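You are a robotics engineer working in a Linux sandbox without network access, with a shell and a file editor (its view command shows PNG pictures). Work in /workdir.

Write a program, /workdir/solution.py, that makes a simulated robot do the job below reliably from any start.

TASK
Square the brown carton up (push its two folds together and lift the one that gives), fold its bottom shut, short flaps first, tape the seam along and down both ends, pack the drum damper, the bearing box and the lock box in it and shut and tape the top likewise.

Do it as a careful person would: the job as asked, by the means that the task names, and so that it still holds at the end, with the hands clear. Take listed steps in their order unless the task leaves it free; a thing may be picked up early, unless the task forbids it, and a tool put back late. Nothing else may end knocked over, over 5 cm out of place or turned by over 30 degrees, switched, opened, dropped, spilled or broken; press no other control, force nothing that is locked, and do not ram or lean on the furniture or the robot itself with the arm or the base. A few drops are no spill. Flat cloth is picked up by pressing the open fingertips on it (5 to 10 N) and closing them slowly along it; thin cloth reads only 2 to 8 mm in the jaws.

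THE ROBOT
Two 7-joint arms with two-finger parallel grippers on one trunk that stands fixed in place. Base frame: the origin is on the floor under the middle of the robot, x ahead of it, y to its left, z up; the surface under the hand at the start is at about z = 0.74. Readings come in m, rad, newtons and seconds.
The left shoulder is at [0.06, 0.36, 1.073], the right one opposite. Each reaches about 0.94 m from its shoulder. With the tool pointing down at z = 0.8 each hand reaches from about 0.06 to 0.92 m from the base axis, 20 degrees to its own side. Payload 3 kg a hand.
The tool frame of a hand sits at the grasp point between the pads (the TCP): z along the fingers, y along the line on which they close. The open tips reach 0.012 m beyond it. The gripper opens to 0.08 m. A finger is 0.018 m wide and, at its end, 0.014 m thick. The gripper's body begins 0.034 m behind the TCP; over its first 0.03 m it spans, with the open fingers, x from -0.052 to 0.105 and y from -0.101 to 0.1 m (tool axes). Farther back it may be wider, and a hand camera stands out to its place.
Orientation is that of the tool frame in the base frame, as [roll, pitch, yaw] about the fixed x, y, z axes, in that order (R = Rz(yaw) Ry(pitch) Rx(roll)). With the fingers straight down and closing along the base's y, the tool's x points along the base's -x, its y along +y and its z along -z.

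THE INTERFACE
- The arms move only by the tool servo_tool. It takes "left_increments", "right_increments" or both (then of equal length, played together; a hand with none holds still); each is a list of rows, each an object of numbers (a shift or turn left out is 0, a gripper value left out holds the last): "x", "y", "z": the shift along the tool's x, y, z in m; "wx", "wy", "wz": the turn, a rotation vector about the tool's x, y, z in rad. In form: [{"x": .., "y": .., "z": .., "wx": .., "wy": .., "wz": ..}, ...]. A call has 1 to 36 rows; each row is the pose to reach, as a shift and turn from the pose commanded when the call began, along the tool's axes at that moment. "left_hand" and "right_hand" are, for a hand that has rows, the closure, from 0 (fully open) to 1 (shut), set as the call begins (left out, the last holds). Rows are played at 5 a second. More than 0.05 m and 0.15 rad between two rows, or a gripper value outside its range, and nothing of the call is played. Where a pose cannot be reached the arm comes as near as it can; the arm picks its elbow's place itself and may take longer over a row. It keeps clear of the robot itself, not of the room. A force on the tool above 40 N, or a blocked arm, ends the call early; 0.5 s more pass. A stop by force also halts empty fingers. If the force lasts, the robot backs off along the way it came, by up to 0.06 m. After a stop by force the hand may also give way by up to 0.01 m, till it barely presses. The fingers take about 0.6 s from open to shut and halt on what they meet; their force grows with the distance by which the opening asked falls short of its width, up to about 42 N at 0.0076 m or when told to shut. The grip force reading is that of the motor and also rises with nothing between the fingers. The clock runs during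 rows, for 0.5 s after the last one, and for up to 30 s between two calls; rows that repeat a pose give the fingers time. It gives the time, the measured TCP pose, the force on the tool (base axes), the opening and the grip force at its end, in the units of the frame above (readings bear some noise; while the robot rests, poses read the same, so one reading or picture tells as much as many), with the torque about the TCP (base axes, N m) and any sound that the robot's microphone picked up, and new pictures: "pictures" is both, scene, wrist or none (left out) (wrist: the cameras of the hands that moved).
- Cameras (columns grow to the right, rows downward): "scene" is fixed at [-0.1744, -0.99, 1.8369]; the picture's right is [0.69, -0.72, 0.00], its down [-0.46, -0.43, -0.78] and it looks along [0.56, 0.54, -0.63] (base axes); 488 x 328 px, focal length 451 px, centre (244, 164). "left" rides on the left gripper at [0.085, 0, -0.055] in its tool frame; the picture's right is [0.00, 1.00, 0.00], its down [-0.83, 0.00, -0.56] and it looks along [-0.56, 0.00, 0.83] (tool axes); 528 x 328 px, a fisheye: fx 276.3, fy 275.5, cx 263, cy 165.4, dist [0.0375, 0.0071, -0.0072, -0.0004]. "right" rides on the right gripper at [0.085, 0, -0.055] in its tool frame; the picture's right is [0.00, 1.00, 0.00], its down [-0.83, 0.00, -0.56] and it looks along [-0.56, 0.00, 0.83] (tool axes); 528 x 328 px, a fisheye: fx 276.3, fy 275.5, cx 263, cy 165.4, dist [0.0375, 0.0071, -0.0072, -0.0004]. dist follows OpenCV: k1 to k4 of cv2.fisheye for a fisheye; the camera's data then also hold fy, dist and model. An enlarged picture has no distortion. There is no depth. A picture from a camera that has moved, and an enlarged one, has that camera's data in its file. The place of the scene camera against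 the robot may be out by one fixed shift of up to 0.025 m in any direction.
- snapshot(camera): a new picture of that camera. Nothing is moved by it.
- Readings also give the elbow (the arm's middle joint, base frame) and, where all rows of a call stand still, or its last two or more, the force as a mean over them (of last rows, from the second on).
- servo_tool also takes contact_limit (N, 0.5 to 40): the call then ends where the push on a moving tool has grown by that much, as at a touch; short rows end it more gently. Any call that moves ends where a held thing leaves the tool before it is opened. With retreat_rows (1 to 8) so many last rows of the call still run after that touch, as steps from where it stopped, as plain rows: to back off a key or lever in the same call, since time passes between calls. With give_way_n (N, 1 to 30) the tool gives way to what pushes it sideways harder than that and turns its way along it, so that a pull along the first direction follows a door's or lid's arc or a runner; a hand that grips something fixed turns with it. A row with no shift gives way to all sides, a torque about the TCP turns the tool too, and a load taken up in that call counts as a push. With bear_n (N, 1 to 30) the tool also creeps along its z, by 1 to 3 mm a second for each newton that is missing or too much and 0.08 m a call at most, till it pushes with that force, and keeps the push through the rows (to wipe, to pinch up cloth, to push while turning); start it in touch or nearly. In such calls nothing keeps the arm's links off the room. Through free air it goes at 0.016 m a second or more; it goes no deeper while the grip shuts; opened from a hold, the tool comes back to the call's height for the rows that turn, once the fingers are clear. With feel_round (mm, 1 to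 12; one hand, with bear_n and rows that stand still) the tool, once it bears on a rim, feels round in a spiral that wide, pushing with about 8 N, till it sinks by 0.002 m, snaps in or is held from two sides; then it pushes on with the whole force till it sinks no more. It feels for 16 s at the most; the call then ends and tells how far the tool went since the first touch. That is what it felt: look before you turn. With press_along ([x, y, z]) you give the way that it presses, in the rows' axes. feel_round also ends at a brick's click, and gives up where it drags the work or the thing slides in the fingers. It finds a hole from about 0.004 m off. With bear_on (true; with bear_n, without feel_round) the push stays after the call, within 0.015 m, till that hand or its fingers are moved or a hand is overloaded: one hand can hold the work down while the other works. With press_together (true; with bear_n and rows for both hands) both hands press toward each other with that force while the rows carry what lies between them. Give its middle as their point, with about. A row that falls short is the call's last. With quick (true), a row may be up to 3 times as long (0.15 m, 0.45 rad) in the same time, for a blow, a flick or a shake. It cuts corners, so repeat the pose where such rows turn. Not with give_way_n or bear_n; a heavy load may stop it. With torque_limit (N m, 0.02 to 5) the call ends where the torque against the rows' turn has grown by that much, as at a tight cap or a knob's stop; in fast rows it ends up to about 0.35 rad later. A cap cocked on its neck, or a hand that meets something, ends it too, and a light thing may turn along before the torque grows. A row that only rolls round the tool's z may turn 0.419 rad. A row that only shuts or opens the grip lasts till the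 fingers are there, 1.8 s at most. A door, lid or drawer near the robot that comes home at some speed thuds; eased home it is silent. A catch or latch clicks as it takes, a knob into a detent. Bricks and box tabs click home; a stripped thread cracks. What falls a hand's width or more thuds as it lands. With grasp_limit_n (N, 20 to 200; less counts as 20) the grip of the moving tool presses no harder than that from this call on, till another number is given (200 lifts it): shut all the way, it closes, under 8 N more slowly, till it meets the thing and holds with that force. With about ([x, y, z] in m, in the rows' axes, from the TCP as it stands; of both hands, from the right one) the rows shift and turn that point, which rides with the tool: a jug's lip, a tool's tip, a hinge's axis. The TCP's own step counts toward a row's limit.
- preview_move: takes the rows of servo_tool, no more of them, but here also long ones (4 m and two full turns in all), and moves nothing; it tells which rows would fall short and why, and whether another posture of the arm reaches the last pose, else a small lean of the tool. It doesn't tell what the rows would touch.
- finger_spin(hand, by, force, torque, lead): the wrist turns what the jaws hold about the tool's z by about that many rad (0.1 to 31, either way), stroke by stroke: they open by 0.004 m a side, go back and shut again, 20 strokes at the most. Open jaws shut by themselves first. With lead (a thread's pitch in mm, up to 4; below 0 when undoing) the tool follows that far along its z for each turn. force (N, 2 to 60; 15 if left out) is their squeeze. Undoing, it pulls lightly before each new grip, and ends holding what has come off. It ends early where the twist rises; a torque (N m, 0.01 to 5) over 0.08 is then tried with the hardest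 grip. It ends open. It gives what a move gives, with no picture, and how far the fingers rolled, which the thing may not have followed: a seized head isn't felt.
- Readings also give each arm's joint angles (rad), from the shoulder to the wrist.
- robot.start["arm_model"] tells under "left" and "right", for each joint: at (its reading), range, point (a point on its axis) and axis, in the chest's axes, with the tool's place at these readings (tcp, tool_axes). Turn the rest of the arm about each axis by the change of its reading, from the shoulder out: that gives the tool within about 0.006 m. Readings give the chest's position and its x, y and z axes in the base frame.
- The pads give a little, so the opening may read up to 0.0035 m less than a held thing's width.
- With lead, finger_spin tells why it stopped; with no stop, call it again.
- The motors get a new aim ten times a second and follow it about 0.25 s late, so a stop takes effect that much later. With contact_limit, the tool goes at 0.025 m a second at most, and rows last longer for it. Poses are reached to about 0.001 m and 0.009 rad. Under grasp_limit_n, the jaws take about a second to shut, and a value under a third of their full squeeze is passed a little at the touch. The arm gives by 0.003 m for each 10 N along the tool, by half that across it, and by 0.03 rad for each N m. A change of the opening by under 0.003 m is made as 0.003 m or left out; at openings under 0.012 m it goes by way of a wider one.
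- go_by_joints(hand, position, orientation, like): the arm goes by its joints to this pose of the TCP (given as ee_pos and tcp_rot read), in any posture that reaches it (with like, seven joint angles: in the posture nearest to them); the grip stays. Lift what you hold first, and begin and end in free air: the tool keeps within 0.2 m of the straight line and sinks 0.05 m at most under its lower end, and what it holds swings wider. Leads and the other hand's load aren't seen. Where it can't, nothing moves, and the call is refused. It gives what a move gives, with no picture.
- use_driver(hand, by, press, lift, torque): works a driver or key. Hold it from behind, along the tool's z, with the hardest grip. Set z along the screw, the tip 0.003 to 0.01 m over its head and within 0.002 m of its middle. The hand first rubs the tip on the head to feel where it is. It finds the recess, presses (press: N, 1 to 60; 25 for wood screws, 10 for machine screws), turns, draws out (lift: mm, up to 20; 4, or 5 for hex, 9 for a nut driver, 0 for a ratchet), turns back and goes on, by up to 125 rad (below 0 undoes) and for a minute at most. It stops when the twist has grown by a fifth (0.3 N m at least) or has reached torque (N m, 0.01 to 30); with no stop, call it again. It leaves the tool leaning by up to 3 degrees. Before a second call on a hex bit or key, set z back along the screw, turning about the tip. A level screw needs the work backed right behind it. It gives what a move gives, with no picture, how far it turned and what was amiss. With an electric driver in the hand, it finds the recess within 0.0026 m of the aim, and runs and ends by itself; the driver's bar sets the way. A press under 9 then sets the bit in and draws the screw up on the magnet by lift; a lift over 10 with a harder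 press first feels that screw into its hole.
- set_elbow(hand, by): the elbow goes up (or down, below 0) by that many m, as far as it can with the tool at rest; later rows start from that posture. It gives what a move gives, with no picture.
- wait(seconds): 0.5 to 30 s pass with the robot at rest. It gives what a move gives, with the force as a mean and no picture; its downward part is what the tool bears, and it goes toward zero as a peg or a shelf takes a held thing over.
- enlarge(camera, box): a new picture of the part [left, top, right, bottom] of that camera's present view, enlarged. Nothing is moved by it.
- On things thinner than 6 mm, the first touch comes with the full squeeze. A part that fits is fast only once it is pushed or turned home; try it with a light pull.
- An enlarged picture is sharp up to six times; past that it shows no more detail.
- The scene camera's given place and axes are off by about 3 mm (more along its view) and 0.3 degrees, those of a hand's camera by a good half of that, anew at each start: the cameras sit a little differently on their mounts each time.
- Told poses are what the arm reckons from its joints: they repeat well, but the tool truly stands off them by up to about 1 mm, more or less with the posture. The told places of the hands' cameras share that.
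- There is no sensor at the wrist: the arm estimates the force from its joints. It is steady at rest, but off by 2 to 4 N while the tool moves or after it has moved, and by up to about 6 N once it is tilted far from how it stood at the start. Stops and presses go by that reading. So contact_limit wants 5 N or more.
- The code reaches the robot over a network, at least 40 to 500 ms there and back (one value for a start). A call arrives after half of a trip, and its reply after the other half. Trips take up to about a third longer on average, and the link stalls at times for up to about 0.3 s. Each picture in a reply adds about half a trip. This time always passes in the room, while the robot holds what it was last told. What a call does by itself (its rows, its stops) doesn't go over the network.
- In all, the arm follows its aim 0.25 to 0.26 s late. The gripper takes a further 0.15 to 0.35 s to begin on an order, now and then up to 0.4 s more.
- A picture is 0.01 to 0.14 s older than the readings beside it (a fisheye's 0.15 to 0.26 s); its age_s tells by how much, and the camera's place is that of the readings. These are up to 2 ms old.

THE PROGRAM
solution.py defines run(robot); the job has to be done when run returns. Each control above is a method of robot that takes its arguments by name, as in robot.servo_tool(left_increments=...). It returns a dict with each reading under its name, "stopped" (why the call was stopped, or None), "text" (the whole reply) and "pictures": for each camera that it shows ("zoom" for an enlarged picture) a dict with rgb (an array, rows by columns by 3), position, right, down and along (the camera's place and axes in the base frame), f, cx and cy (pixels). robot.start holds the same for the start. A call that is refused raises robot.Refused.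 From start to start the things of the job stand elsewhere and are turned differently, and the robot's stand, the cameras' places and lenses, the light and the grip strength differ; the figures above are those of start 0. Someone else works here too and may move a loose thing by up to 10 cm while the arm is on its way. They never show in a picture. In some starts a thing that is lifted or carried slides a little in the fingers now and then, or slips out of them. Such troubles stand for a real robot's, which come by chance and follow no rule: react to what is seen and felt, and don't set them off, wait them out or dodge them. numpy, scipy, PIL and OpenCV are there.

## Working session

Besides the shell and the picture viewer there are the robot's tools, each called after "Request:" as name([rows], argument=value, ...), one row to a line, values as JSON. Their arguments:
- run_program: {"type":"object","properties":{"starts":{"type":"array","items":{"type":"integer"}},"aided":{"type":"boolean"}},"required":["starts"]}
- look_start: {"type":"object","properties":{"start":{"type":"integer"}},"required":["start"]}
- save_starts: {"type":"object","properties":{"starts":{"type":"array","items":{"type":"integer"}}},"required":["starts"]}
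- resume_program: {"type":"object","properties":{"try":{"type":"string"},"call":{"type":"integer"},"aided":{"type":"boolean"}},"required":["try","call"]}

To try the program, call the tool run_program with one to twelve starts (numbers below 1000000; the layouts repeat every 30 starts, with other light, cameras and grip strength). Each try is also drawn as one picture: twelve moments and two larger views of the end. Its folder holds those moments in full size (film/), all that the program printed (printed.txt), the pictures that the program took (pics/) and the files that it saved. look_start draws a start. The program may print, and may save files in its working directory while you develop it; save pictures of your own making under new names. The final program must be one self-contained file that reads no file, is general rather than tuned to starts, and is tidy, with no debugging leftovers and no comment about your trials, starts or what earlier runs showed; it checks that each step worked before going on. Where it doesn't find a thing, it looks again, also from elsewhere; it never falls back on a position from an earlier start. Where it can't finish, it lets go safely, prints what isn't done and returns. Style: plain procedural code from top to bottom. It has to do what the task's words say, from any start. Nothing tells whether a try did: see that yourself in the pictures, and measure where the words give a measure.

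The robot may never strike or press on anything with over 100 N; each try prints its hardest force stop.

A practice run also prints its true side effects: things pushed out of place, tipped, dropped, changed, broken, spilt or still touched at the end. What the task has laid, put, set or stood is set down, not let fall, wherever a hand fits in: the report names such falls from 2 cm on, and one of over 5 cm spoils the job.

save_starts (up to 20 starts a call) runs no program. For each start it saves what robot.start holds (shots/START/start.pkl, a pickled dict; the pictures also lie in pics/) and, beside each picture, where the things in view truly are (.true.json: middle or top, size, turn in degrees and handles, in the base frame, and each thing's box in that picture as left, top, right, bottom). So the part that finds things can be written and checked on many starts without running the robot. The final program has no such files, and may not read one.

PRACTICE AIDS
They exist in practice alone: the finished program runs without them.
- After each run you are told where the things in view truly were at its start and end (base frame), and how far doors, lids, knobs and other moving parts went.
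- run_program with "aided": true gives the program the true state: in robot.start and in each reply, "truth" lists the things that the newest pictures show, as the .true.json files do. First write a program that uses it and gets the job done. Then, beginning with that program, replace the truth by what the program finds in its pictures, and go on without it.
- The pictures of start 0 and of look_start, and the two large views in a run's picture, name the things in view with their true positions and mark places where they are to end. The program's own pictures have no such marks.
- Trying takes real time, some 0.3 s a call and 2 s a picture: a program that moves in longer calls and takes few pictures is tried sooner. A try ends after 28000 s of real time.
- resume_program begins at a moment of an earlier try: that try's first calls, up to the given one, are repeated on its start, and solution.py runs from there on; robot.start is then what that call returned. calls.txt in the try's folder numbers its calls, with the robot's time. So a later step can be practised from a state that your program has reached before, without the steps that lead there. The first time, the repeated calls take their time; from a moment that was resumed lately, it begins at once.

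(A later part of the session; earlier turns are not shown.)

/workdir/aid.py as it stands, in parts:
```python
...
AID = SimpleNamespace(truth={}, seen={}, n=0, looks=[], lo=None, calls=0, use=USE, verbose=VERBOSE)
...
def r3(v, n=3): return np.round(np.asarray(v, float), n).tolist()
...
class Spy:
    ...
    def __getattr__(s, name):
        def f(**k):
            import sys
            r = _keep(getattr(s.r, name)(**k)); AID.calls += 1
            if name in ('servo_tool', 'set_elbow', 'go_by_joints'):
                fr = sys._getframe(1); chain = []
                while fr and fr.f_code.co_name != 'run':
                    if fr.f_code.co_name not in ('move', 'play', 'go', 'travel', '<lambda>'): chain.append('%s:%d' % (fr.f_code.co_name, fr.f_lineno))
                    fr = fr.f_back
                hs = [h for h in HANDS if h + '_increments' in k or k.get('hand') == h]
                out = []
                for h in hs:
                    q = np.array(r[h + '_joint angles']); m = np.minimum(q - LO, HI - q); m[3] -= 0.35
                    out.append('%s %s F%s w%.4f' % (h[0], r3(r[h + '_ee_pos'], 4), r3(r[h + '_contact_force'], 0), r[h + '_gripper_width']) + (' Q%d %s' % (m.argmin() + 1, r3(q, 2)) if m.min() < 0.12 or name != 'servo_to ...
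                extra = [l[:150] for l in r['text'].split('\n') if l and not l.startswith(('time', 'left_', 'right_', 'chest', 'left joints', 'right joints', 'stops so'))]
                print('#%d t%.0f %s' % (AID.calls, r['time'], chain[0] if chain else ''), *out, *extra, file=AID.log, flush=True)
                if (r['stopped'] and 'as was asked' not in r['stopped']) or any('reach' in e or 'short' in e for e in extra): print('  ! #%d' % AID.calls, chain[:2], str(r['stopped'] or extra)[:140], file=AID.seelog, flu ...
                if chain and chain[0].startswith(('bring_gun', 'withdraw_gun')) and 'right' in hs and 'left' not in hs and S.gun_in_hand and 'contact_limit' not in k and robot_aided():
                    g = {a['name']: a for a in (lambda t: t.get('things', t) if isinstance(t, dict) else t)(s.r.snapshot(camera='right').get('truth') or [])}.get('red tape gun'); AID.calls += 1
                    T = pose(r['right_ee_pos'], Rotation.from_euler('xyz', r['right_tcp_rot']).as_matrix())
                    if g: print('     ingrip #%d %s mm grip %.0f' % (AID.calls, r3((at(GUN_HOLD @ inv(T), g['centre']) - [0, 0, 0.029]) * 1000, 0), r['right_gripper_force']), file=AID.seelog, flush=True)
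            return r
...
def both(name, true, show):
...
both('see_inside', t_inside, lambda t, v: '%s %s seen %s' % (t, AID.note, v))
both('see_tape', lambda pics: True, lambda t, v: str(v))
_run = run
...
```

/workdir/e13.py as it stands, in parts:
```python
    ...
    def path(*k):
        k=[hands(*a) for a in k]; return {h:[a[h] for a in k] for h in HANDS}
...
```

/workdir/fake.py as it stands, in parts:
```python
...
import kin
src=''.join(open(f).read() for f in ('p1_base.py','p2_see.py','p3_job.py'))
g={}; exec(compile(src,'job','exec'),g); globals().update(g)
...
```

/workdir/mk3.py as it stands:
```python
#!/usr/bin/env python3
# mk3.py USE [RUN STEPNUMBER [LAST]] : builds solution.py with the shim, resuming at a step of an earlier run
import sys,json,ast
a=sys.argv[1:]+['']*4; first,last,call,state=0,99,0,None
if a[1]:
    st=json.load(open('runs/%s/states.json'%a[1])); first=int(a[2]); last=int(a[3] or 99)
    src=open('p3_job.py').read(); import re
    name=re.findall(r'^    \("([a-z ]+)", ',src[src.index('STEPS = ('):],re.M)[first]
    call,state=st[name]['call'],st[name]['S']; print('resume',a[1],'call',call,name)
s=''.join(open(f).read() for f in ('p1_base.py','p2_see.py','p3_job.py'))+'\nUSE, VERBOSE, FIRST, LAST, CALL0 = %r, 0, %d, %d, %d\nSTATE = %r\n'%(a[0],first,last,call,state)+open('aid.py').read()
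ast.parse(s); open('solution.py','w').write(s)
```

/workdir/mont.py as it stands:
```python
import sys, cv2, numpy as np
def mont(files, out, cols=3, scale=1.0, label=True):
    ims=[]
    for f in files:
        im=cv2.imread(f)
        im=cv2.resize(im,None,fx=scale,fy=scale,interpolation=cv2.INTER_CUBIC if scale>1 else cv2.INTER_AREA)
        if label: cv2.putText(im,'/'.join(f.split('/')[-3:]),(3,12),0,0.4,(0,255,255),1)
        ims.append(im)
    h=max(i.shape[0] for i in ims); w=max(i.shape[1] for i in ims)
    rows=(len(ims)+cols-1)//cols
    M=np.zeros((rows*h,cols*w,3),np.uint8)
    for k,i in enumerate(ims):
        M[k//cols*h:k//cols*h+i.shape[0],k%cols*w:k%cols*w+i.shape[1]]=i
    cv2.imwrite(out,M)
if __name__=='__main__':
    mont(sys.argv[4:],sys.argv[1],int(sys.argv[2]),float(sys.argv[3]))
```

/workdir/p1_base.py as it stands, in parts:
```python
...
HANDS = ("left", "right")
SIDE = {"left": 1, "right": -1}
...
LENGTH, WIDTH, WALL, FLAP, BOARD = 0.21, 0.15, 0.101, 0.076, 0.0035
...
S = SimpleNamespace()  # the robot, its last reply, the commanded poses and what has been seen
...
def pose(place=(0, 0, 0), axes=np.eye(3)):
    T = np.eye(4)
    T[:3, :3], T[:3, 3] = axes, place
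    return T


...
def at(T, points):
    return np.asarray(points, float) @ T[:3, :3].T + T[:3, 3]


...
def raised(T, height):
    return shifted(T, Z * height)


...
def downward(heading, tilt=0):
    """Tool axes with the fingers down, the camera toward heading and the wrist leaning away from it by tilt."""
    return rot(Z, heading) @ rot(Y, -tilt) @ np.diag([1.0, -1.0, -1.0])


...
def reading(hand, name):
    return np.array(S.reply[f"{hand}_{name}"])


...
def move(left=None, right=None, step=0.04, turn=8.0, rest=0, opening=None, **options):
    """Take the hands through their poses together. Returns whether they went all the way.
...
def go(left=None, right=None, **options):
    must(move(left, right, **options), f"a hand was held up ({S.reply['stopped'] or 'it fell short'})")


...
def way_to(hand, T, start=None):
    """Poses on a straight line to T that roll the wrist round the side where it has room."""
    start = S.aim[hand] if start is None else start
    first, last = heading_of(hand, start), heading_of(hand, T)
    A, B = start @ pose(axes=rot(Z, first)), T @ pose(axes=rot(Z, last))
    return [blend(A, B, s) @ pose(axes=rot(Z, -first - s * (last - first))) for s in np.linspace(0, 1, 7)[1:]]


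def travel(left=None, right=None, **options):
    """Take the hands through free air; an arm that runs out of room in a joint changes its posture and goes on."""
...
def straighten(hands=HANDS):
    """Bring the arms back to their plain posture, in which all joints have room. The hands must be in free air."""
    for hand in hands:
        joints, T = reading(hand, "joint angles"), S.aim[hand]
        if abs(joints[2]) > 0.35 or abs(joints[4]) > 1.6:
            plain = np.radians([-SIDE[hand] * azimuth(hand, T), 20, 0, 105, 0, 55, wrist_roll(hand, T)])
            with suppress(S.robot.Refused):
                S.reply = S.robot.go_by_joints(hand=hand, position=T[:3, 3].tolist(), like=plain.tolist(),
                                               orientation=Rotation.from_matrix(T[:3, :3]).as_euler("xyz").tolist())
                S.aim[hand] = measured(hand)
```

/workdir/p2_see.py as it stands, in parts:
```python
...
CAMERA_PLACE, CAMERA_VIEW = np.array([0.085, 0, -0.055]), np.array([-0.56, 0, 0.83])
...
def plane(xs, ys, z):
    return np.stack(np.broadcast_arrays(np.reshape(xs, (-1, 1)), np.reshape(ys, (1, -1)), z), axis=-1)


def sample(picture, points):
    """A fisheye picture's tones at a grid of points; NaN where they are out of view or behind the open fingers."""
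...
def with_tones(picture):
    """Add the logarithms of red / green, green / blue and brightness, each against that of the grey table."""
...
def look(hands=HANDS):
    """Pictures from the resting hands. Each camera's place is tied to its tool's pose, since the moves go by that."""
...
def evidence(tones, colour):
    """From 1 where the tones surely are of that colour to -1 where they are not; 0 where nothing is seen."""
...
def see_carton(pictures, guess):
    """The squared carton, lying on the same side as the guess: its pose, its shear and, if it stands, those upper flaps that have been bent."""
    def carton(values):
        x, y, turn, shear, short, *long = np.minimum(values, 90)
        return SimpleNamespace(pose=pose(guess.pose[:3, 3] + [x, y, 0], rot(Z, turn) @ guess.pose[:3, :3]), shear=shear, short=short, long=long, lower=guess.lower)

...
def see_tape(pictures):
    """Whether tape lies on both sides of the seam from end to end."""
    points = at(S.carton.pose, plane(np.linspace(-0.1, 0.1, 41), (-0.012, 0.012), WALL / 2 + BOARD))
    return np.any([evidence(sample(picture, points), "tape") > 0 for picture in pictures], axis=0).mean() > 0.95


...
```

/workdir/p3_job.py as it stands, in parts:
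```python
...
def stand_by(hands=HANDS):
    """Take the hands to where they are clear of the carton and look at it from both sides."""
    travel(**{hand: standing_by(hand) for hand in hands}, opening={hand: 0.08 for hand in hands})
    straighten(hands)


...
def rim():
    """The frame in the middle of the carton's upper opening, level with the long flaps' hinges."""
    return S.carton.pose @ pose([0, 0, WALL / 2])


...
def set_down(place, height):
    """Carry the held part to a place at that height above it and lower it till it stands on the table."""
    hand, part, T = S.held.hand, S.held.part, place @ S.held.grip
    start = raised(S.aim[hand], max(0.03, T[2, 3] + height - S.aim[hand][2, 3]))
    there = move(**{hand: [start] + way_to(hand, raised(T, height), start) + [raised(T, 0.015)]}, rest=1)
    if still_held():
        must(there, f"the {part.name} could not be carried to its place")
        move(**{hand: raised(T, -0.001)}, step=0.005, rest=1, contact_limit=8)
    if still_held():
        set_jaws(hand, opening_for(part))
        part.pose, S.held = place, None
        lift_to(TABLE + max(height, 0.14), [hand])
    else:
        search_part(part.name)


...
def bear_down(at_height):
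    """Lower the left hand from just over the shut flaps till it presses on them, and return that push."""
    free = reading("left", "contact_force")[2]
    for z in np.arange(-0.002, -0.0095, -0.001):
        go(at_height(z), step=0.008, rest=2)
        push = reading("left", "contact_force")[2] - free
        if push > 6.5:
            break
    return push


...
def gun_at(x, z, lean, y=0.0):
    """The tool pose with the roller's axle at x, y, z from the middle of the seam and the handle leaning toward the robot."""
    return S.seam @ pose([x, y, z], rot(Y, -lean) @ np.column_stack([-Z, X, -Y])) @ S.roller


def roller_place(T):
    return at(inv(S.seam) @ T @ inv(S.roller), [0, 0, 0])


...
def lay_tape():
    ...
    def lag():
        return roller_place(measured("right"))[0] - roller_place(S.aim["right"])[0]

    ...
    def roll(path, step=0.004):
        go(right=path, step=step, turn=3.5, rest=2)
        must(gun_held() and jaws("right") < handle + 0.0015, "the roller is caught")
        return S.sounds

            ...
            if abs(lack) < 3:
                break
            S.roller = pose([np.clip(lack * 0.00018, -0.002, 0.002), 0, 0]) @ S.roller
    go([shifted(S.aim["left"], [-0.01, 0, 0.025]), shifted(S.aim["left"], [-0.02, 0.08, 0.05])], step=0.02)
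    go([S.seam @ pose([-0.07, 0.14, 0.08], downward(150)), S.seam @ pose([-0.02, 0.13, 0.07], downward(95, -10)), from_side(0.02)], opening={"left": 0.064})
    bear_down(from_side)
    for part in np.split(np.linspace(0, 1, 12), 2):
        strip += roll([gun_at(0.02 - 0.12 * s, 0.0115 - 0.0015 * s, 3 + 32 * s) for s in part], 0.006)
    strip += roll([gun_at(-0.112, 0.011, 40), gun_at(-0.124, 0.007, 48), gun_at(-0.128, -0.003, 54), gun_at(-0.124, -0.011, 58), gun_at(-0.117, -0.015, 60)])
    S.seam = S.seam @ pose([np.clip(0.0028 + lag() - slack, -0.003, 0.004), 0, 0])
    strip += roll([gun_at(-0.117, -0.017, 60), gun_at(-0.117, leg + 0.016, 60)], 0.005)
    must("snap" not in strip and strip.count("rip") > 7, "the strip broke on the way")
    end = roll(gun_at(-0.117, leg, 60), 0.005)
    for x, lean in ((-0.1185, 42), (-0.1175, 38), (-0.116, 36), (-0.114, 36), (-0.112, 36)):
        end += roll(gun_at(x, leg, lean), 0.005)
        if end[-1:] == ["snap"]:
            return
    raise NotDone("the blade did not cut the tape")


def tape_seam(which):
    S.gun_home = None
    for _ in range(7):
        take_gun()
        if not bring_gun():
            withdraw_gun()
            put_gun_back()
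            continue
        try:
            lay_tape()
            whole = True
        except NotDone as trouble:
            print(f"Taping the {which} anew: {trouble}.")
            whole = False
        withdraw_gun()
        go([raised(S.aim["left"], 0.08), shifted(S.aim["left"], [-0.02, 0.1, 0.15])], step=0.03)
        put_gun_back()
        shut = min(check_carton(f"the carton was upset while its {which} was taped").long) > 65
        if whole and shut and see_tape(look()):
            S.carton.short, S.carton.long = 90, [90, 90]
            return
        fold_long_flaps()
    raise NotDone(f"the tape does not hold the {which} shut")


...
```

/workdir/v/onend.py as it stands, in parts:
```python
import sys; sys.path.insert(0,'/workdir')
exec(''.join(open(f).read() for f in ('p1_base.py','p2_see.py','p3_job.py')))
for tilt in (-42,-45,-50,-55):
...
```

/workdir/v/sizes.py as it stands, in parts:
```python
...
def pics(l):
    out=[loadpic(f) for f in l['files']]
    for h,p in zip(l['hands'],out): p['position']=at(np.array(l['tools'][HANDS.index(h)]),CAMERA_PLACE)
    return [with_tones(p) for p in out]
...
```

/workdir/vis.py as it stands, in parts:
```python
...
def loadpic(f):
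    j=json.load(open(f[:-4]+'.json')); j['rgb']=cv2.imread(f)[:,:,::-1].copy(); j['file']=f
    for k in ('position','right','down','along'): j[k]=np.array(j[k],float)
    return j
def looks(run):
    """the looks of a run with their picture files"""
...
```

```bash
cd /workdir && python3 - <<'E'
def sub(f,a,b):
    s=open(f).read(); assert s.count(a)==1,(s.count(a),a); open(f,'w').write(s.replace(a,b))
f='p3_job.py'
sub(f,'''    there = move(**{hand: [start] + way_to(hand, raised(T, height), start) + [raised(T, 0.015)]}, rest=1)
''','''    there = move(**{hand: [start] + way_to(hand, raised(T, height), start)}, rest=1) and move(**{hand: raised(T, 0.015)})
''')
E
cat > v/tapestat.py <<'E'
import re,glob,sys,numpy as np
F=lambda l: np.array(eval(re.search(r'F(\[.*?\])',l)[1])); P=lambda l: np.array(eval(re.search(r' [lr] (\[.*?\])',l)[1]))
for d in sorted(sum([glob.glob('runs/%s_start*'%r) for r in sys.argv[1:]],[])):
    L=open(d+'/moves.txt').read().split('\n'); seen=open(d+'/seen.txt').read(); out=[]
    cart=[(int(m[1]),float(m[2]),float(m[3])) for m in re.finditer(r'carton #(\d+) \[([-\d.]+), ([-\d.]+)\]',seen)]
    for i,l in enumerate(L):
        if ' bear_down:' in l and ' bear_down:' not in L[i-1]:
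            k=i
            while ' bear_down:' in L[k+1]: k+=1
            s='%dx %.0fN'%(k-i+1,F(L[k])[2]-F(L[i-1])[2])
            if ' lay_tape:' in L[i-1]:
                n=int(l.split()[0][1:]); j=k+1
                while ' roll:' in L[j]: j+=1
                b=[c for c in cart if c[0]<n][-1]; a=[c for c in cart if c[0]>n]; a=a[0] if a else b
                s+=' slid %+.0f %+.0f: '%((a[1]-b[1])*1e3,(a[2]-b[2])*1e3)+' '.join('%.0f%s'%(F(l)[0],'S' if 'snap' in l else 'r' if 'rip' in l else '') for l in L[k+3:j])
            out.append(s)
    print(d[5:],' | '.join(out))
E
python3 v/tapestat.py 057; python3 fake.py 0 | cut -c1-100 | tail -2; python3 mk3.py all
```

```text
057_start30 1x 7N | 5x 8N slid +0 -9: 2 2 4 2S | 1x 12N | 1x 7N slid +8 -5: -0r 0 4 2S -1S
057_start31 1x 8N | 1x 8N slid +2 -6: -8r -6 -6r -4 -7S | 1x 13N | 1x 8N slid +9 -1: -8r -4 -6 -4S
057_start33 
057_start34 1x 8N | 3x 8N slid +0 -6: -2r 0 0 2 -0S | 1x 10N | 1x 9N slid +6 -1: -2r -2 -1 -0S
057_start36 1x 8N | 2x 7N slid +1 -5: -7r -7 -6r -5 -8S | 2x 7N | 6x 7N slid +4 -1: -9r -7 -6 -6S
057_start37 2x 7N | 2x 8N slid +2 -9: -0r 4r 1 2S | 2x 8N | 3x 7N slid +2 -2: -0r 1 1 1S
057_start41 1x 7N | 2x 7N slid +1 -6: -5r -4 -0 -0 -4S | 1x 8N | 2x 9N slid +0 -1: -3r -2 -2 -1S -4S
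057_start49 1x 7N | 3x 8N slid +2 -6: -5r -5r -4r -3S | 1x 8N | 2x 8N slid +4 -3: -6r -4 -5 -5S
The carton is packed and taped at the bottom and the top.
   time 652
```

```bash
cd /workdir && cat > v/legs.py <<'E'
import sys; sys.path.insert(0,'/workdir')
from vis import *
exec(''.join(open(f).read() for f in ('p1_base.py','p2_see.py','p3_job.py')))
tiles=[]
for d in sorted(sum([glob.glob('runs/%s_start*'%r) for r in sys.argv[1:]],[])):
    run=d[5:]; L=[l for l in looks(run) if l['step'].startswith('turning')]
    if not L: continue
    l=L[0]; P=[loadpic(f) for f in l['files']]
    for h,p in zip(l['hands'],P): p['position']=at(np.array(l['tools'][HANDS.index(h)]),CAMERA_PLACE)
    P=[with_tones(p) for p in P]
    g=SimpleNamespace(**l['carton']); g.pose=np.array(g.pose); c=see_carton(P,g)
    zs=np.arange(0.06,-0.06,-0.0005); ys=np.arange(-0.085,0.085,0.0005)
    pts=at(c.pose,np.stack(np.broadcast_arrays(-LENGTH/2-BOARD,ys[None,:],zs[:,None]),-1))
    ev=np.max([evidence(sample(p,pts),'tape') for p in P],0)
    col=(ev[:,np.abs(ys)<0.015]>0).mean(1)>0.5
    print(run,'leg %.0f mm'%(col.sum()*0.5),'from z=%.3f to %.3f'%((zs[col].max(),zs[col].min()) if col.any() else (0,0)))
    p=dict(P[0]); p['tones']=np.float32(p['rgb']); im=np.uint8(np.nan_to_num(sample(p,pts)))[:,:,::-1].copy()
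    cv2.putText(im,run,(5,15),0,0.5,(255,255,255),1); tiles.append(im)
while len(tiles)%4: tiles.append(tiles[0]*0)
cv2.imwrite('v/legs.png',np.vstack([np.hstack(tiles[i:i+4]) for i in range(0,len(tiles),4)]))
E
python3 v/legs.py 057 054
```

```text
054_start14 leg 42 mm from z=0.050 to 0.009
054_start15 leg 62 mm from z=0.052 to -0.010
054_start16 leg 40 mm from z=0.050 to 0.010
054_start17 leg 60 mm from z=0.048 to -0.012
057_start30 leg 22 mm from z=0.013 to -0.009
057_start31 leg 61 mm from z=0.049 to -0.011
057_start34 leg 20 mm from z=0.047 to 0.028
057_start36 leg 60 mm from z=0.049 to -0.010
057_start37 leg 41 mm from z=0.050 to 0.010
057_start41 leg 43 mm from z=0.051 to 0.009
057_start49 leg 59 mm from z=0.050 to -0.009
```

View /workdir/v/legs.png

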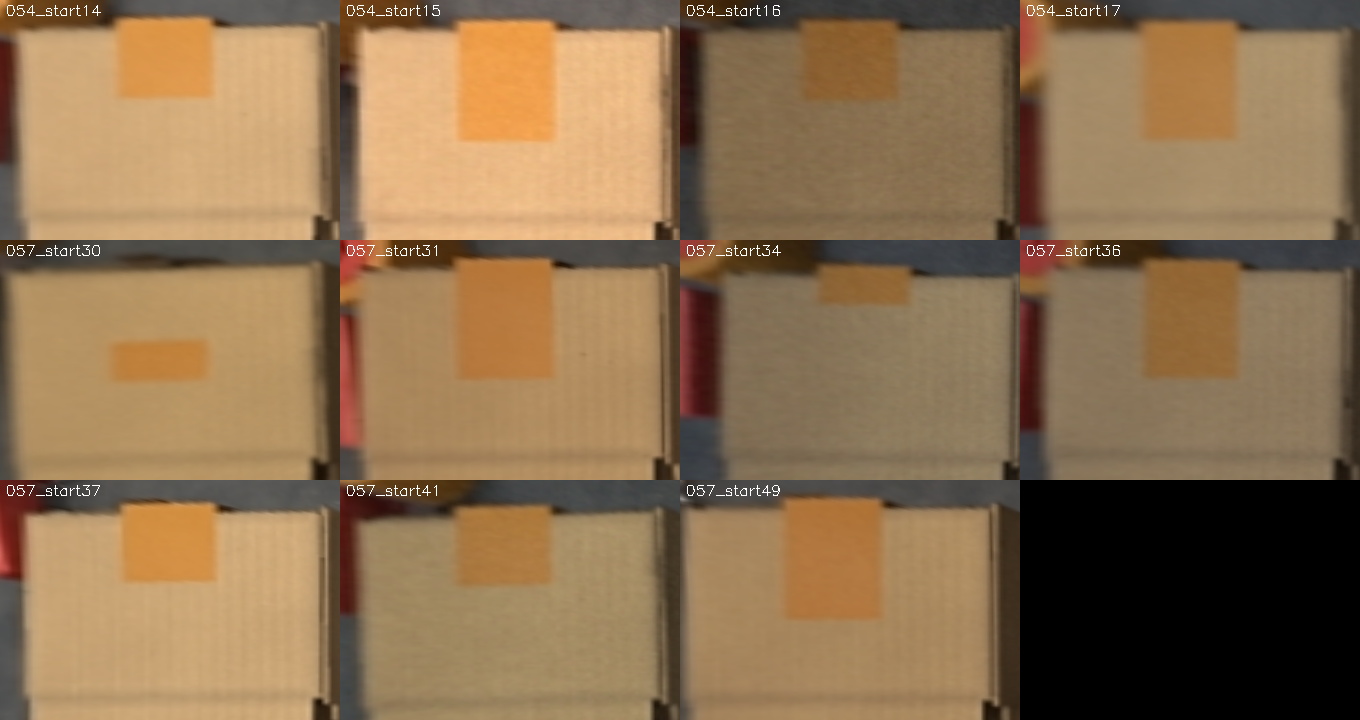

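```bash
cd /workdir && cat x2.py; for s in 30 34 37 31 36; do echo "-- $s"; sed -n '/== taping the bottom/,/== turning/p' runs/057_start$s/moves.txt | grep -A9 bear_down | tail -10 | cut -c1-125 | grep roll; grep carton runs/057_start$s/seen.txt | sed -n 4,5p | sed 's/long.*|//' | cut -c1-150; done
```

```text
def shot(hand, name, box=None):
    from PIL import Image
    S.robot.wait(seconds=0.5)
    p = S.robot.snapshot(camera=hand)['pictures'][hand]; Image.fromarray(p['rgb']).save(name + '.png')
    if box: Image.fromarray(S.robot.enlarge(camera=hand, box=box)['pictures']['zoom']['rgb']).save(name + '_z.png')
def ends(c, z=0.795):
    axes = downward(180, -35)
    T = pose(np.array([c[0] - 0.108, c[1], z]) - axes @ (CAMERA_PLACE + 0.2 * CAMERA_VIEW), axes)
    travel(raised(T, 0.15)); move(T); shot('left', 'near'); move(raised(T, 0.15)); stand_by(['left'])
    axes = rot(Y, -42) @ downward(-90, -15)
    T = pose(np.array([c[0] + 0.19, c[1] - 0.2, z + 0.12]) - axes @ CAMERA_PLACE, axes)
    print(move(right=way_to('right', raised(T, 0.06))), move(right=T)); shot('right', 'far'); move(right=raised(T, 0.06)); stand_by(['right'])
def exp():
    ends([0.6635, -0.0966])
STEPS = STEPS[:12] + (('exp', exp),)
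-- 30
#162 t356 roll:1268 r [0.5959, -0.079, 1.1176] F[6.0, -1.0, 5.0] w0.0219 heard: rip, rip, rip
#163 t362 roll:1268 r [0.4753, -0.0773, 1.1014] F[6.0, -0.0, 4.0] w0.0219 Q4 [0.02, -0.32, 0.33, 2.58, 1.78, 1.04, 0.26] hear
#164 t370 roll:1268 r [0.3923, -0.0758, 1.0251] F[2.0, 1.0, -2.0] w0.0219 Q4 [0.08, -0.39, 0.4, 2.89, 2.19, 1.11, -0.47]
#165 t372 roll:1268 r [0.394, -0.0761, 1.0055] F[2.0, -0.0, -1.0] w0.0219 Q4 [0.06, -0.32, 0.4, 2.88, 2.2, 1.13, -0.54]
#166 t374 roll:1268 r [0.3945, -0.076, 0.9899] F[4.0, 0.0, -2.0] w0.0219 Q4 [0.05, -0.26, 0.4, 2.87, 2.22, 1.14, -0.6]
#167 t378 roll:1268 r [0.4379, -0.0766, 1.0282] F[2.0, 1.0, -4.0] w0.0219 Q4 [0.04, -0.26, 0.36, 2.73, 1.97, 1.05, -0.1] hear
   carton #82 [0.644, -0.079] yaw 0.1 shear 0.02  SEEN [0.6451, -0.0788] yaw 0.5 shear 0.04 long [0.0, 0.0]
   carton #92 [0.6553, -0.0802] yaw -0.2 shear 0.03  SEEN [0.6581, -0.079] yaw -0.8 shear 0.01 long [0.0, 0.0]
-- 34
#132 t253 roll:1268 r [0.5952, -0.0791, 1.119] F[2.0, 1.0, 3.0] w0.0218 heard: rip, rip, rip
#133 t259 roll:1268 r [0.4751, -0.0792, 1.1017] F[2.0, 2.0, 2.0] w0.0218 Q4 [-0.08, -0.33, 0.41, 2.58, 1.78, 1.09, 0.26] hear
#134 t267 roll:1268 r [0.3931, -0.0785, 1.0249] F[-2.0, 3.0, -7.0] w0.0218 Q4 [-0.02, -0.4, 0.47, 2.89, 2.16, 1.15, -0.44] he
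#135 t269 roll:1268 r [0.3927, -0.0786, 1.0059] F[0.0, 3.0, -8.0] w0.0218 Q4 [-0.03, -0.33, 0.48, 2.89, 2.18, 1.16, -0.52]
#136 t270 roll:1268 r [0.3928, -0.0785, 0.9897] F[0.0, 3.0, -5.0] w0.0218 Q4 [-0.04, -0.27, 0.48, 2.88, 2.19, 1.18, -0.58]
#137 t274 roll:1268 r [0.4357, -0.0786, 1.0281] F[2.0, 2.0, -6.0] w0.0218 Q4 [-0.05, -0.28, 0.44, 2.73, 1.97, 1.08, -0.09]
#138 t275 roll:1268 r [0.4475, -0.079, 1.034] F[-0.0, 2.0, -8.0] w0.0218 Q4 [-0.06, -0.25, 0.42, 2.69, 1.9, 1.08, 0.03] heard
   carton #69 [0.645, -0.08] yaw -0.5 shear 0.01  SEEN [0.6463, -0.0807] yaw -0.5 shear -0.01 long [0.0, 0.0]
   carton #79 [0.6563, -0.08] yaw -0.0 shear 0.02  SEEN [0.6593, -0.0794] yaw 0.1 shear 0.03 long [0.0, 0.0]
-- 37
#169 t326 roll:1268 r [0.596, -0.0798, 1.1154] F[4.0, 2.0, 6.0] w0.0219 heard: rip, rip, rip
#170 t332 roll:1268 r [0.477, -0.0802, 1.099] F[5.0, 2.0, 3.0] w0.0219 Q4 [-0.27, -0.35, 0.57, 2.59, 1.8, 1.14, 0.26] heard: 
#171 t340 roll:1268 r [0.3959, -0.0797, 1.0238] F[-0.0, 2.0, -3.0] w0.0219 Q4 [-0.2, -0.44, 0.65, 2.89, 2.18, 1.22, -0.4] hea
#172 t342 roll:1268 r [0.3951, -0.0795, 1.0048] F[4.0, 0.0, -3.0] w0.0219 Q4 [-0.22, -0.36, 0.66, 2.89, 2.2, 1.23, -0.48] hea
#173 t343 roll:1268 r [0.3958, -0.0793, 0.9879] F[1.0, 1.0, -3.0] w0.0219 Q4 [-0.23, -0.28, 0.67, 2.88, 2.2, 1.23, -0.55]
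#174 t347 roll:1268 r [0.4381, -0.0799, 1.0257] F[2.0, 4.0, -4.0] w0.0219 Q4 [-0.24, -0.29, 0.61, 2.73, 1.98, 1.14, -0.08] he
   carton #107 [0.6455, -0.078] yaw 0.4 shear 0.02  SEEN [0.645, -0.0774] yaw 0.5 shear 0.04 long [0.0, 0.0]
   carton #118 [0.653, -0.0788] yaw -0.1 shear 0.02  SEEN [0.6533, -0.0781] yaw -0.1 shear 0.02 long [0.0, 0.0]
-- 31
#150 t318 roll:1268 r [0.597, -0.0827, 1.1145] F[-2.0, -1.0, 4.0] w0.0219 heard: rip, rip, rip
#151 t324 roll:1268 r [0.4783, -0.0831, 1.0977] F[-2.0, -2.0, 3.0] w0.0219 Q4 [-0.11, -0.31, 0.42, 2.58, 1.76, 1.11, 0.24] he
#152 t332 roll:1268 r [0.3971, -0.0835, 1.022] F[-8.0, -2.0, -5.0] w0.0219 Q4 [-0.04, -0.39, 0.47, 2.88, 2.13, 1.17, -0.44] h
#153 t334 roll:1268 r [0.3959, -0.084, 1.0033] F[-6.0, -2.0, -4.0] w0.0219 Q4 [-0.05, -0.32, 0.48, 2.88, 2.15, 1.18, -0.52]
#154 t336 roll:1268 r [0.396, -0.0838, 0.9871] F[-6.0, -1.0, -4.0] w0.0219 Q4 [-0.06, -0.25, 0.48, 2.87, 2.15, 1.18, -0.58] h
#155 t340 roll:1268 r [0.4385, -0.0838, 1.0244] F[-4.0, -3.0, -4.0] w0.0219 Q4 [-0.08, -0.26, 0.44, 2.73, 1.94, 1.11, -0.1]
#156 t341 roll:1268 r [0.4498, -0.0833, 1.0308] F[-7.0, -1.0, -3.0] w0.0219 Q4 [-0.08, -0.24, 0.43, 2.68, 1.88, 1.1, 0.02] he
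   carton #93 [0.645, -0.0815] yaw 0.1 shear -0.00  SEEN [0.6469, -0.0812] yaw 0.2 shear -0.03 long [0.0, 0.0]
   carton #103 [0.6555, -0.0797] yaw 0.3 shear 0.01  SEEN [0.6588, -0.08] yaw 0.4 shear 0.01 long [0.0, 0.0]
-- 36
#141 t294 roll:1268 r [0.5987, -0.0646, 1.1162] F[-1.0, -1.0, 6.0] w0.0220 heard: rip, rip
#142 t300 roll:1268 r [0.4794, -0.0629, 1.0986] F[-2.0, 0.0, 7.0] w0.0220 heard: rip, rip, rip, rip
#143 t308 roll:1268 r [0.3975, -0.0615, 1.0231] F[-7.0, -1.0, -1.0] w0.0220 Q4 [0.13, -0.34, 0.38, 2.85, 2.22, 1.07, -0.49] h
#144 t310 roll:1268 r [0.3975, -0.0609, 1.004] F[-7.0, -3.0, -0.0] w0.0220 Q4 [0.12, -0.28, 0.38, 2.84, 2.24, 1.09, -0.56]
#145 t312 roll:1268 r [0.3975, -0.0614, 0.9879] F[-6.0, -1.0, -2.0] w0.0220 Q4 [0.11, -0.22, 0.38, 2.84, 2.25, 1.11, -0.62] h
#146 t316 roll:1268 r [0.4401, -0.0618, 1.0256] F[-5.0, -1.0, -4.0] w0.0220 Q4 [0.1, -0.23, 0.34, 2.7, 2.01, 1.01, -0.12]
#147 t317 roll:1268 r [0.4517, -0.062, 1.0318] F[-8.0, -2.0, -2.0] w0.0220 Q4 [0.09, -0.21, 0.33, 2.66, 1.95, 1.01, 0.0] hear
   carton #82 [0.6427, -0.0657] yaw 0.9 shear 0.03  SEEN [0.6427, -0.0651] yaw 0.7 shear 0.01 long [0.0, 0.0]
   carton #92 [0.6575, -0.0665] yaw -0.2 shear 0.03  SEEN [0.6588, -0.065] yaw -1.1 shear 0.02 long [0.0, 0.0]
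```

```bash
cd /workdir && python3 - <<'E'
def sub(f,a,b):
    s=open(f).read(); assert s.count(a)==1,(s.count(a),a); open(f,'w').write(s.replace(a,b))
f='p3_job.py'
sub(f,'''    strip += roll([gun_at(-0.112, 0.011, 40), gun_at(-0.124, 0.007, 48), gun_at(-0.128, -0.003, 54), gun_at(-0.124, -0.011, 58), gun_at(-0.117, -0.015, 60)])
    S.seam = S.seam @ pose([np.clip(0.0028 + lag() - slack, -0.003, 0.004), 0, 0])
    strip += roll([gun_at(-0.117, -0.017, 60), gun_at(-0.117, leg + 0.016, 60)], 0.005)
''','''    strip += roll([gun_at(-0.112, 0.011, 40), gun_at(-0.124, 0.007, 48), gun_at(-0.128, -0.003, 54), gun_at(-0.128, -0.012, 60), gun_at(-0.125, -0.012, 60)])
    free = reading("right", "contact_force")[0]
    for x in np.arange(-0.1225, -0.1095, 0.0015):
        strip += roll(gun_at(x, -0.012, 60))
        if free - reading("right", "contact_force")[0] > 7:
            break
    S.seam = S.seam @ pose([x + 0.117, 0, 0])
    strip += roll(gun_at(-0.117, leg + 0.016, 60), 0.005)
''')
sub(f,'''        if push > 6.5:''','''        if push > 8.5:''')
sub(f,'''np.arange(-0.002, -0.0095, -0.001)''','''np.arange(-0.002, -0.0105, -0.001)''')
sub(f,'''def tape_seam(which):''','''def check_tape():
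    """Look at the seam from both sides and at both ends of the carton. Returns whether the tape lies all along."""
    pictures = look()
    for hand, end in zip(HANDS, (-1, 1)):
        view = rim() @ pose([0.145 * end, 0.02 * SIDE[hand], 0.07], downward(90 - 90 * end, 8 * end))
        travel(**{hand: raised(view, 0.05)})
        go(**{hand: view})
        pictures += look([hand])
        stand_by([hand])
    return see_tape(pictures)


def tape_seam(which):''')
sub(f,"if whole and shut and see_tape(look()):","if whole and shut and check_tape():")
sub('p2_see.py','''    """Whether tape lies on both sides of the seam from end to end."""
    points = at(S.carton.pose, plane(np.linspace(-0.1, 0.1, 41), (-0.012, 0.012), WALL / 2 + BOARD))
    return np.any([evidence(sample(picture, points), "tape") > 0 for picture in pictures], axis=0).mean() > 0.95
''','''    """Whether tape lies on both sides of the seam from end to end, and from there well down both end walls.

    The last two pictures are those of the near and the far end.
    """
    seam = plane(np.linspace(-0.1, 0.1, 41), (-0.012, 0.012), WALL / 2 + BOARD)
    legs = [plane(WALL / 2 - np.linspace(0.006, 0.046, 21), (-0.008, 0.008), end * (LENGTH / 2 + BOARD))[..., ::-1] for end in (-1, 1)]
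    return all(np.any([evidence(sample(picture, at(S.carton.pose, points)), "tape") > 0 for picture in views], axis=0).mean() > 0.94
               for points, views in ((seam, pictures), (legs[0], pictures[-2:-1]), (legs[1], pictures[-1:])))
''')
sub('aid.py','''                extra = [l[:150]''','''                if chain and chain[0].startswith('roll:'):
                    w = k['right_increments'][-1]; C = S.aim['right'] @ pose([w['x'], w['y'], w['z']], Rotation.from_rotvec([w['wx'], w['wy'], w['wz']]).as_matrix())
                    M = pose(r['right_ee_pos'], Rotation.from_euler('xyz', r['right_tcp_rot']).as_matrix())
                    out = ['r %s F%s w%.4f aim %s lag %s' % (r3(r['right_ee_pos'], 4), r3(r['right_contact_force'], 1), r['right_gripper_width'], r3(roller_place(C)[::2] * 1000, 1), r3((roller_place(M) - roller_place(C))[::2] * 1000, 1))]
                extra = [l[:150]''')
sub('aid.py','''both('see_tape', lambda pics: True, lambda t, v: str(v))''','''def t_tape(pics):
    tiles = []; AID.note = ''
    for end, p in zip((-1, 1), pics[-2:]):
        zs, ys = np.arange(0.065, -0.06, -0.001), np.arange(-0.085, 0.085, 0.001)
        pts = at(S.carton.pose, plane(zs, ys, end * (LENGTH / 2 + BOARD))[..., ::-1])
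        col = (evidence(sample(p, pts), 'tape')[:, np.abs(ys) < 0.012] > 0).mean(1) > 0.5
        AID.note += ''.join('#' if c else '.' for c in col[14::4]) + ' '
        tiles.append(np.uint8(np.nan_to_num(sample(dict(p, tones=np.float32(p['rgb'])), pts)))[:, :, ::-1])
    cv2.imwrite('legs_%d.png' % AID.calls, np.hstack(tiles))
    return True
both('see_tape', t_tape, lambda t, v: '%s %s' % (v, AID.note))''')
E
python3 fake.py 0 3 | cut -c1-200 | grep -v quarter; python3 mk3.py all 057_start34 5 6
```

```text
start 0
   staged [([0.73, 0.31], 0), ([0.73, 0.22], 0), ([0.86, 0.17], 8)]
The carton is packed and taped at the bottom and the top.
   time 710
start 3
   staged [([0.71, 0.31], 0), ([0.71, 0.22], 0), ([0.71, 0.4], 0)]
The carton is packed and taped at the bottom and the top.
   time 733
resume 057_start34 call 96 taping the bottom
```

```bash
cd /workdir && sed -i 's/pose(\[0.145 \* end, 0.02 \* SIDE\[hand\], 0.07\]/pose([0.145 * end, 0, 0.07]/' p3_job.py && python3 mk3.py all 057_start34 5 6
```

```text
resume 057_start34 call 96 taping the bottom
```

Request:
resume_program(try="057_start34", call=96, aided=true)

```text
start 34: the program ran to its end; ended at 331 s after 81 calls; force stops 0; side effects: none; picture: runs/058_start34/film.png
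truly, at the start (base frame, m): brown carton middle [0.695, -0.17, 0.742], turned -105.0 degrees; drum damper middle [0.747, 0.044, 0.753], turned -24.0 degrees; brown carton inside top [0.652, -0.158, 0.818], turned -105.0 degrees; bearing box middle [0.67, 0.167, 0.752], turned -118.0 degrees; lock box middle [0.835, 0.206, 0.759], turned -10.0 degrees; brown carton back bottom flap middle [0.572, -0.292, 0.751], turned to 0.0 degrees (shut 90.0, open 0.0); brown carton back wall middle [0.658, -0.315, 0.751], turned to 178.0 degrees (shut 90.0, open 0.0); brown carton front bottom flap middle [0.609, -0.147, 0.742], turned to 0.0 degrees (shut 90.0, open 0.0); brown carton right wall middle [0.65, -0.344, 0.744], turned to 2.0 degrees (shut 90.0, open 0.0); brown carton left bottom flap middle [0.621, -0.119, 0.748], turned to 0.0 degrees (shut 90.0, open 0.0); brown carton left wall middle [0.703, -0.14, 0.748], turned to 2.0 degrees (shut 90.0, open 0.0); brown carton back top flap middle [0.744, -0.337, 0.751], turned to 0.0 degrees (shut 90.0, open 0.0); brown carton front top flap middle [0.781, -0.192, 0.742], turned to 0.0 degrees (shut 90.0, open 0.0); brown carton left top flap middle [0.785, -0.162, 0.748], turned to 0.0 degrees (shut 90.0, open 0.0)
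truly, at the end (base frame, m): brown carton middle [0.657, -0.009, 0.866], turned -178.0 degrees; drum damper middle [0.721, 0.311, 0.753], turned 1.0 degrees; brown carton inside top [0.66, -0.086, 0.911], turned -178.0 degrees; bearing box middle [0.67, 0.167, 0.752], turned -118.0 degrees; lock box middle [0.835, 0.206, 0.759], turned -10.0 degrees; brown carton back bottom flap middle [0.655, -0.125, 0.917], turned to 89.8 degrees (shut 90.0, open 0.0); brown carton front bottom flap middle [0.658, -0.047, 0.917], turned to 90.2 degrees (shut 90.0, open 0.0); brown carton back wall middle [0.656, -0.163, 0.866], turned to 92.5 degrees (shut 90.0, open 0.0); brown carton right bottom flap middle [0.588, -0.09, 0.913], turned to 89.9 degrees (shut 90.0, open 0.0); brown carton left bottom flap middle [0.725, -0.082, 0.913], turned to 89.9 degrees (shut 90.0, open 0.0); brown carton right wall middle [0.55, -0.09, 0.866], turned to 87.5 degrees (shut 90.0, open 0.0); brown carton left wall middle [0.763, -0.082, 0.866], turned to 87.5 degrees (shut 90.0, open 0.0); brown carton back top flap middle [0.656, -0.162, 0.778], turned to 1.4 degrees (shut 90.0, open 0.0); brown carton right top flap middle [0.55, -0.09, 0.782], turned to -0.0 degrees (shut 90.0, open 0.0)
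truly, parts that move: brown carton back bottom flap turns from 90 (shut) to 0 (open) degrees: 0 at the start, -0.3 to 90.1 on the way, 89.8 at the end; brown carton back wall turns from 90 (shut) to 0 (open) degrees: 178 at the start, 45 to 178 on the way, 92.5 at the end; brown carton front bottom flap turns from 90 (shut) to 0 (open) degrees: 0 at the start, 0 to 90.3 on the way, 90.2 at the end; brown carton right wall turns from 90 (shut) to 0 (open) degrees: 2 at the start, 2 to 135 on the way, 87.5 at the end; brown carton left bottom flap turns from 90 (shut) to 0 (open) degrees: 0 at the start, 0 to 117.9 on the way, 89.9 at the end; brown carton left wall turns from 90 (shut) to 0 (open) degrees: 2 at the start, 2 to 135 on the way, 87.5 at the end; brown carton back top flap turns from 90 (shut) to 0 (open) degrees: 0 at the start, 0 to 4.7 on the way, 1.4 at the end; brown carton front top flap turns from 90 (shut) to 0 (open) degrees: 0 at the start, 0 to 2.6 on the way, 2 at the end
The carton is packed and taped at the bottom and the top.
```

```bash
cd /workdir; grep -E " roll:| bear_down" runs/058_start34/moves.txt | sed 's/ Q4.*\]//; s/w0.02[0-9]* //' | cut -c1-150; grep "tape #" runs/058_start34/seen.txt; ls runs/058_start34/*.png; f=$(ls runs/058_start34/pics/*left.png | tail -1); g=$(ls runs/058_start34/pics/*right.png | tail -1); python3 mont.py v/a.png 3 1 $f $g runs/058_start34/legs_*.png
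```

```text
#114 t217 roll:1275 r [0.799, -0.0793, 1.0515] F[4.2, 3.5, -6.5] aim [116.0, -50.5] lag [0.5, -0.3]
#115 t218 roll:1275 r [0.7931, -0.0797, 1.0517] F[7.0, 1.2, -7.8] aim [112.0, -50.5] lag [5.8, -0.6]
#116 t220 roll:1275 r [0.7907, -0.0798, 1.0522] F[8.1, 1.3, -6.9] aim [112.0, -50.5] lag [6.5, -0.2]
#117 t221 roll:1275 r [0.7898, -0.08, 1.0622] F[7.3, 1.6, -8.5] aim [112.0, -40.5] lag [6.9, -0.2] heard: rip
#118 t225 roll:1275 r [0.7876, -0.0797, 1.1122] F[4.7, 1.1, -3.7] aim [112.0, 8.0] lag [2.5, 1.6] heard: rip, rip, rip
#119 t226 roll:1275 r [0.7882, -0.0793, 1.1133] F[3.6, 1.7, -7.4] aim [112.0, 11.0] lag [1.9, -0.2]
#120 t227 roll:1275 r [0.7882, -0.0791, 1.1162] F[4.1, 2.5, -4.3] aim [112.0, 14.0] lag [0.9, -0.2]
#121 t229 roll:1275 r [0.7744, -0.0787, 1.1227] F[0.9, 1.3, -6.4] aim [99.0, 15.0] lag [-1.1, -0.5]
#122 t230 roll:1275 r [0.7742, -0.0787, 1.1209] F[1.0, 2.1, -3.4] aim [99.0, 11.5] lag [-1.3, 1.2]
#123 t231 roll:1275 r [0.7744, -0.0791, 1.1205] F[0.6, 2.1, -0.4] aim [99.0, 11.5] lag [-1.2, 2.0]
#124 t232 roll:1275 r [0.7742, -0.0792, 1.1204] F[1.2, 1.9, 1.7] aim [99.0, 11.5] lag [-1.2, 2.5]
#125 t234 roll:1275 r [0.7553, -0.079, 1.1201] F[2.4, 2.0, 0.6] aim [80.0, 11.5] lag [-1.2, 2.2] heard: rip
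#126 t236 roll:1275 r [0.73, -0.0798, 1.1203] F[0.6, 1.8, 0.0] aim [55.0, 11.5] lag [-1.0, 2.3] heard: rip
#127 t238 roll:1275 r [0.73, -0.0798, 1.1202] F[0.6, 1.9, -0.2] aim [55.0, 11.5] lag [-1.0, 2.8]
#128 t240 roll:1275 r [0.6957, -0.0797, 1.1202] F[2.3, 2.6, 3.3] aim [20.0, 11.5] lag [-0.4, 3.4] heard: rip
#131 t248 bear_down:1024 l [0.6729, -0.0207, 0.9331] F[-3.0, 3.0, 14.0] w0.0636
#132 t253 roll:1275 r [0.5927, -0.0794, 1.1194] F[2.7, 1.4, 3.9] aim [-34.5, 10.8] lag [1.8, 3.6] heard: rip, rip, rip
#133 t259 roll:1275 r [0.4725, -0.0801, 1.102] F[3.0, 1.2, 3.1] aim [-100.0, 10.0] lag [2.1, 3.8] heard: rip, rip, rip
#134 t266 roll:1275 r [0.3829, -0.0804, 1.0281] F[2.3, 2.9, -7.6] aim [-125.0, -12.0] lag [-0.9, -0.4]
#135 t268 roll:1275 r [0.3846, -0.0804, 1.0283] F[1.5, 2.4, -6.9] aim [-122.5, -12.0] lag [-1.7, -0.2]
#136 t269 roll:1275 r [0.3865, -0.0803, 1.028] F[1.8, 2.3, -7.6] aim [-121.0, -12.0] lag [-1.3, -0.5]
#137 t270 roll:1275 r [0.3884, -0.08, 1.0278] F[2.2, 2.9, -7.0] aim [-119.5, -12.0] lag [-1.1, -1.0]
#138 t271 roll:1275 r [0.3887, -0.0804, 1.0281] F[1.0, 3.2, -6.8] aim [-118.0, -12.0] lag [-2.5, -1.0]
#139 t272 roll:1275 r [0.3898, -0.0804, 1.0283] F[-2.2, 2.6, -6.9] aim [-116.5, -12.0] lag [-3.6, -1.6]
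#140 t274 roll:1275 r [0.391, -0.0803, 1.0286] F[-2.5, 3.5, -6.3] aim [-115.0, -12.0] lag [-4.7, -2.2] heard: rip
#141 t275 roll:1275 r [0.3924, -0.0804, 1.0285] F[-3.0, 2.6, -6.3] aim [-113.5, -12.0] lag [-5.2, -2.7]
#142 t276 roll:1275 r [0.3936, -0.0804, 1.028] F[-4.4, 1.6, -7.7] aim [-112.0, -12.0] lag [-6.0, -3.8]
#143 t277 roll:1275 r [0.3951, -0.0808, 1.0278] F[-6.0, 1.1, -6.4] aim [-110.5, -12.0] lag [-5.9, -3.9]
#144 t279 roll:1275 r [0.3951, -0.0806, 1.0053] F[-5.7, 1.6, -7.5] aim [-117.0, -34.5] lag [-5.6, -3.6] heard: rip
#145 t281 roll:1275 r [0.3952, -0.0801, 0.9892] F[-3.7, 2.2, -5.5] aim [-117.0, -50.5] lag [-5.5, -3.6]
#146 t284 roll:1275 r [0.4392, -0.0805, 1.0279] F[-0.4, 2.4, -7.2] aim [-118.5, -50.5] lag [-3.1, -1.0] heard: snap
   tape #177 True #################........... ################............ 
runs/058_start34/film.png
runs/058_start34/legs_177.png
```

View /workdir/v/a.png

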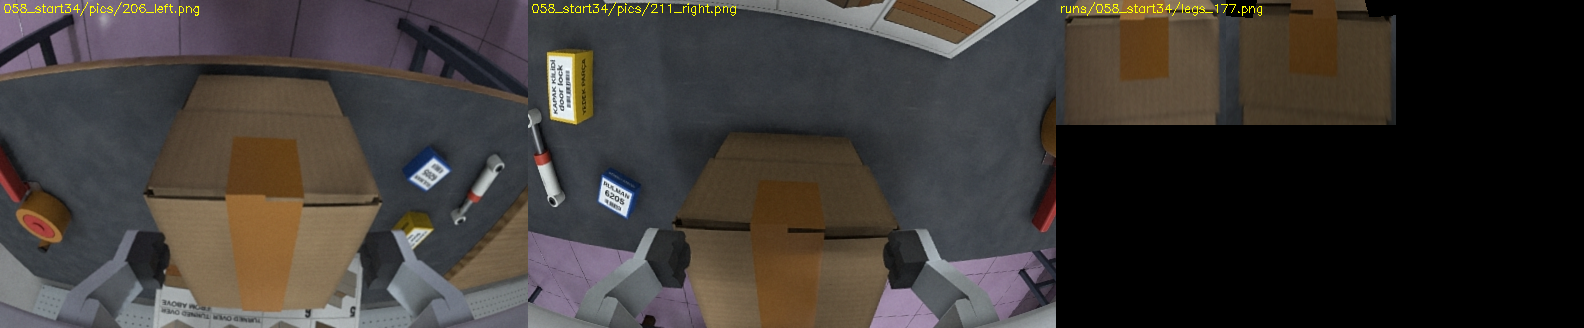

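```bash
cd /workdir && ls runs/00[1-4]*/pics/*zoom*.png runs/00[1-4]*/*.png 2>/dev/null | head -20; ls v/*.png | head -50 | tr '\n' ' '
```

```text
runs/002_start6/film.png
runs/002_start6/pics/001_zoom.png
runs/002_start6/pics/002_zoom.png
runs/002_start6/pics/003_zoom.png
runs/002_start6/pics/006_zoom.png
runs/003_start6/film.png
runs/003_start6/pics/007_zoom.png
runs/003_start6/pics/011_zoom.png
runs/003_start6/pics/016_zoom.png
runs/003_start6/pics/021_zoom.png
runs/004_start9/film.png
v/a.png v/b.png v/legs.png v/m.png 
```

```bash
cd /workdir && python3 mont.py v/a.png 2 1 runs/002_start6/pics/00[1236]_zoom.png; python3 - <<'E'
def sub(f,a,b):
    s=open(f).read(); assert s.count(a)==1,(s.count(a),a); open(f,'w').write(s.replace(a,b))
sub('/workdir/p3_job.py','np.arange(-0.1225, -0.1095, 0.0015)','np.arange(-0.121, -0.106, 0.002)')
E
```

```text
(no output)
```

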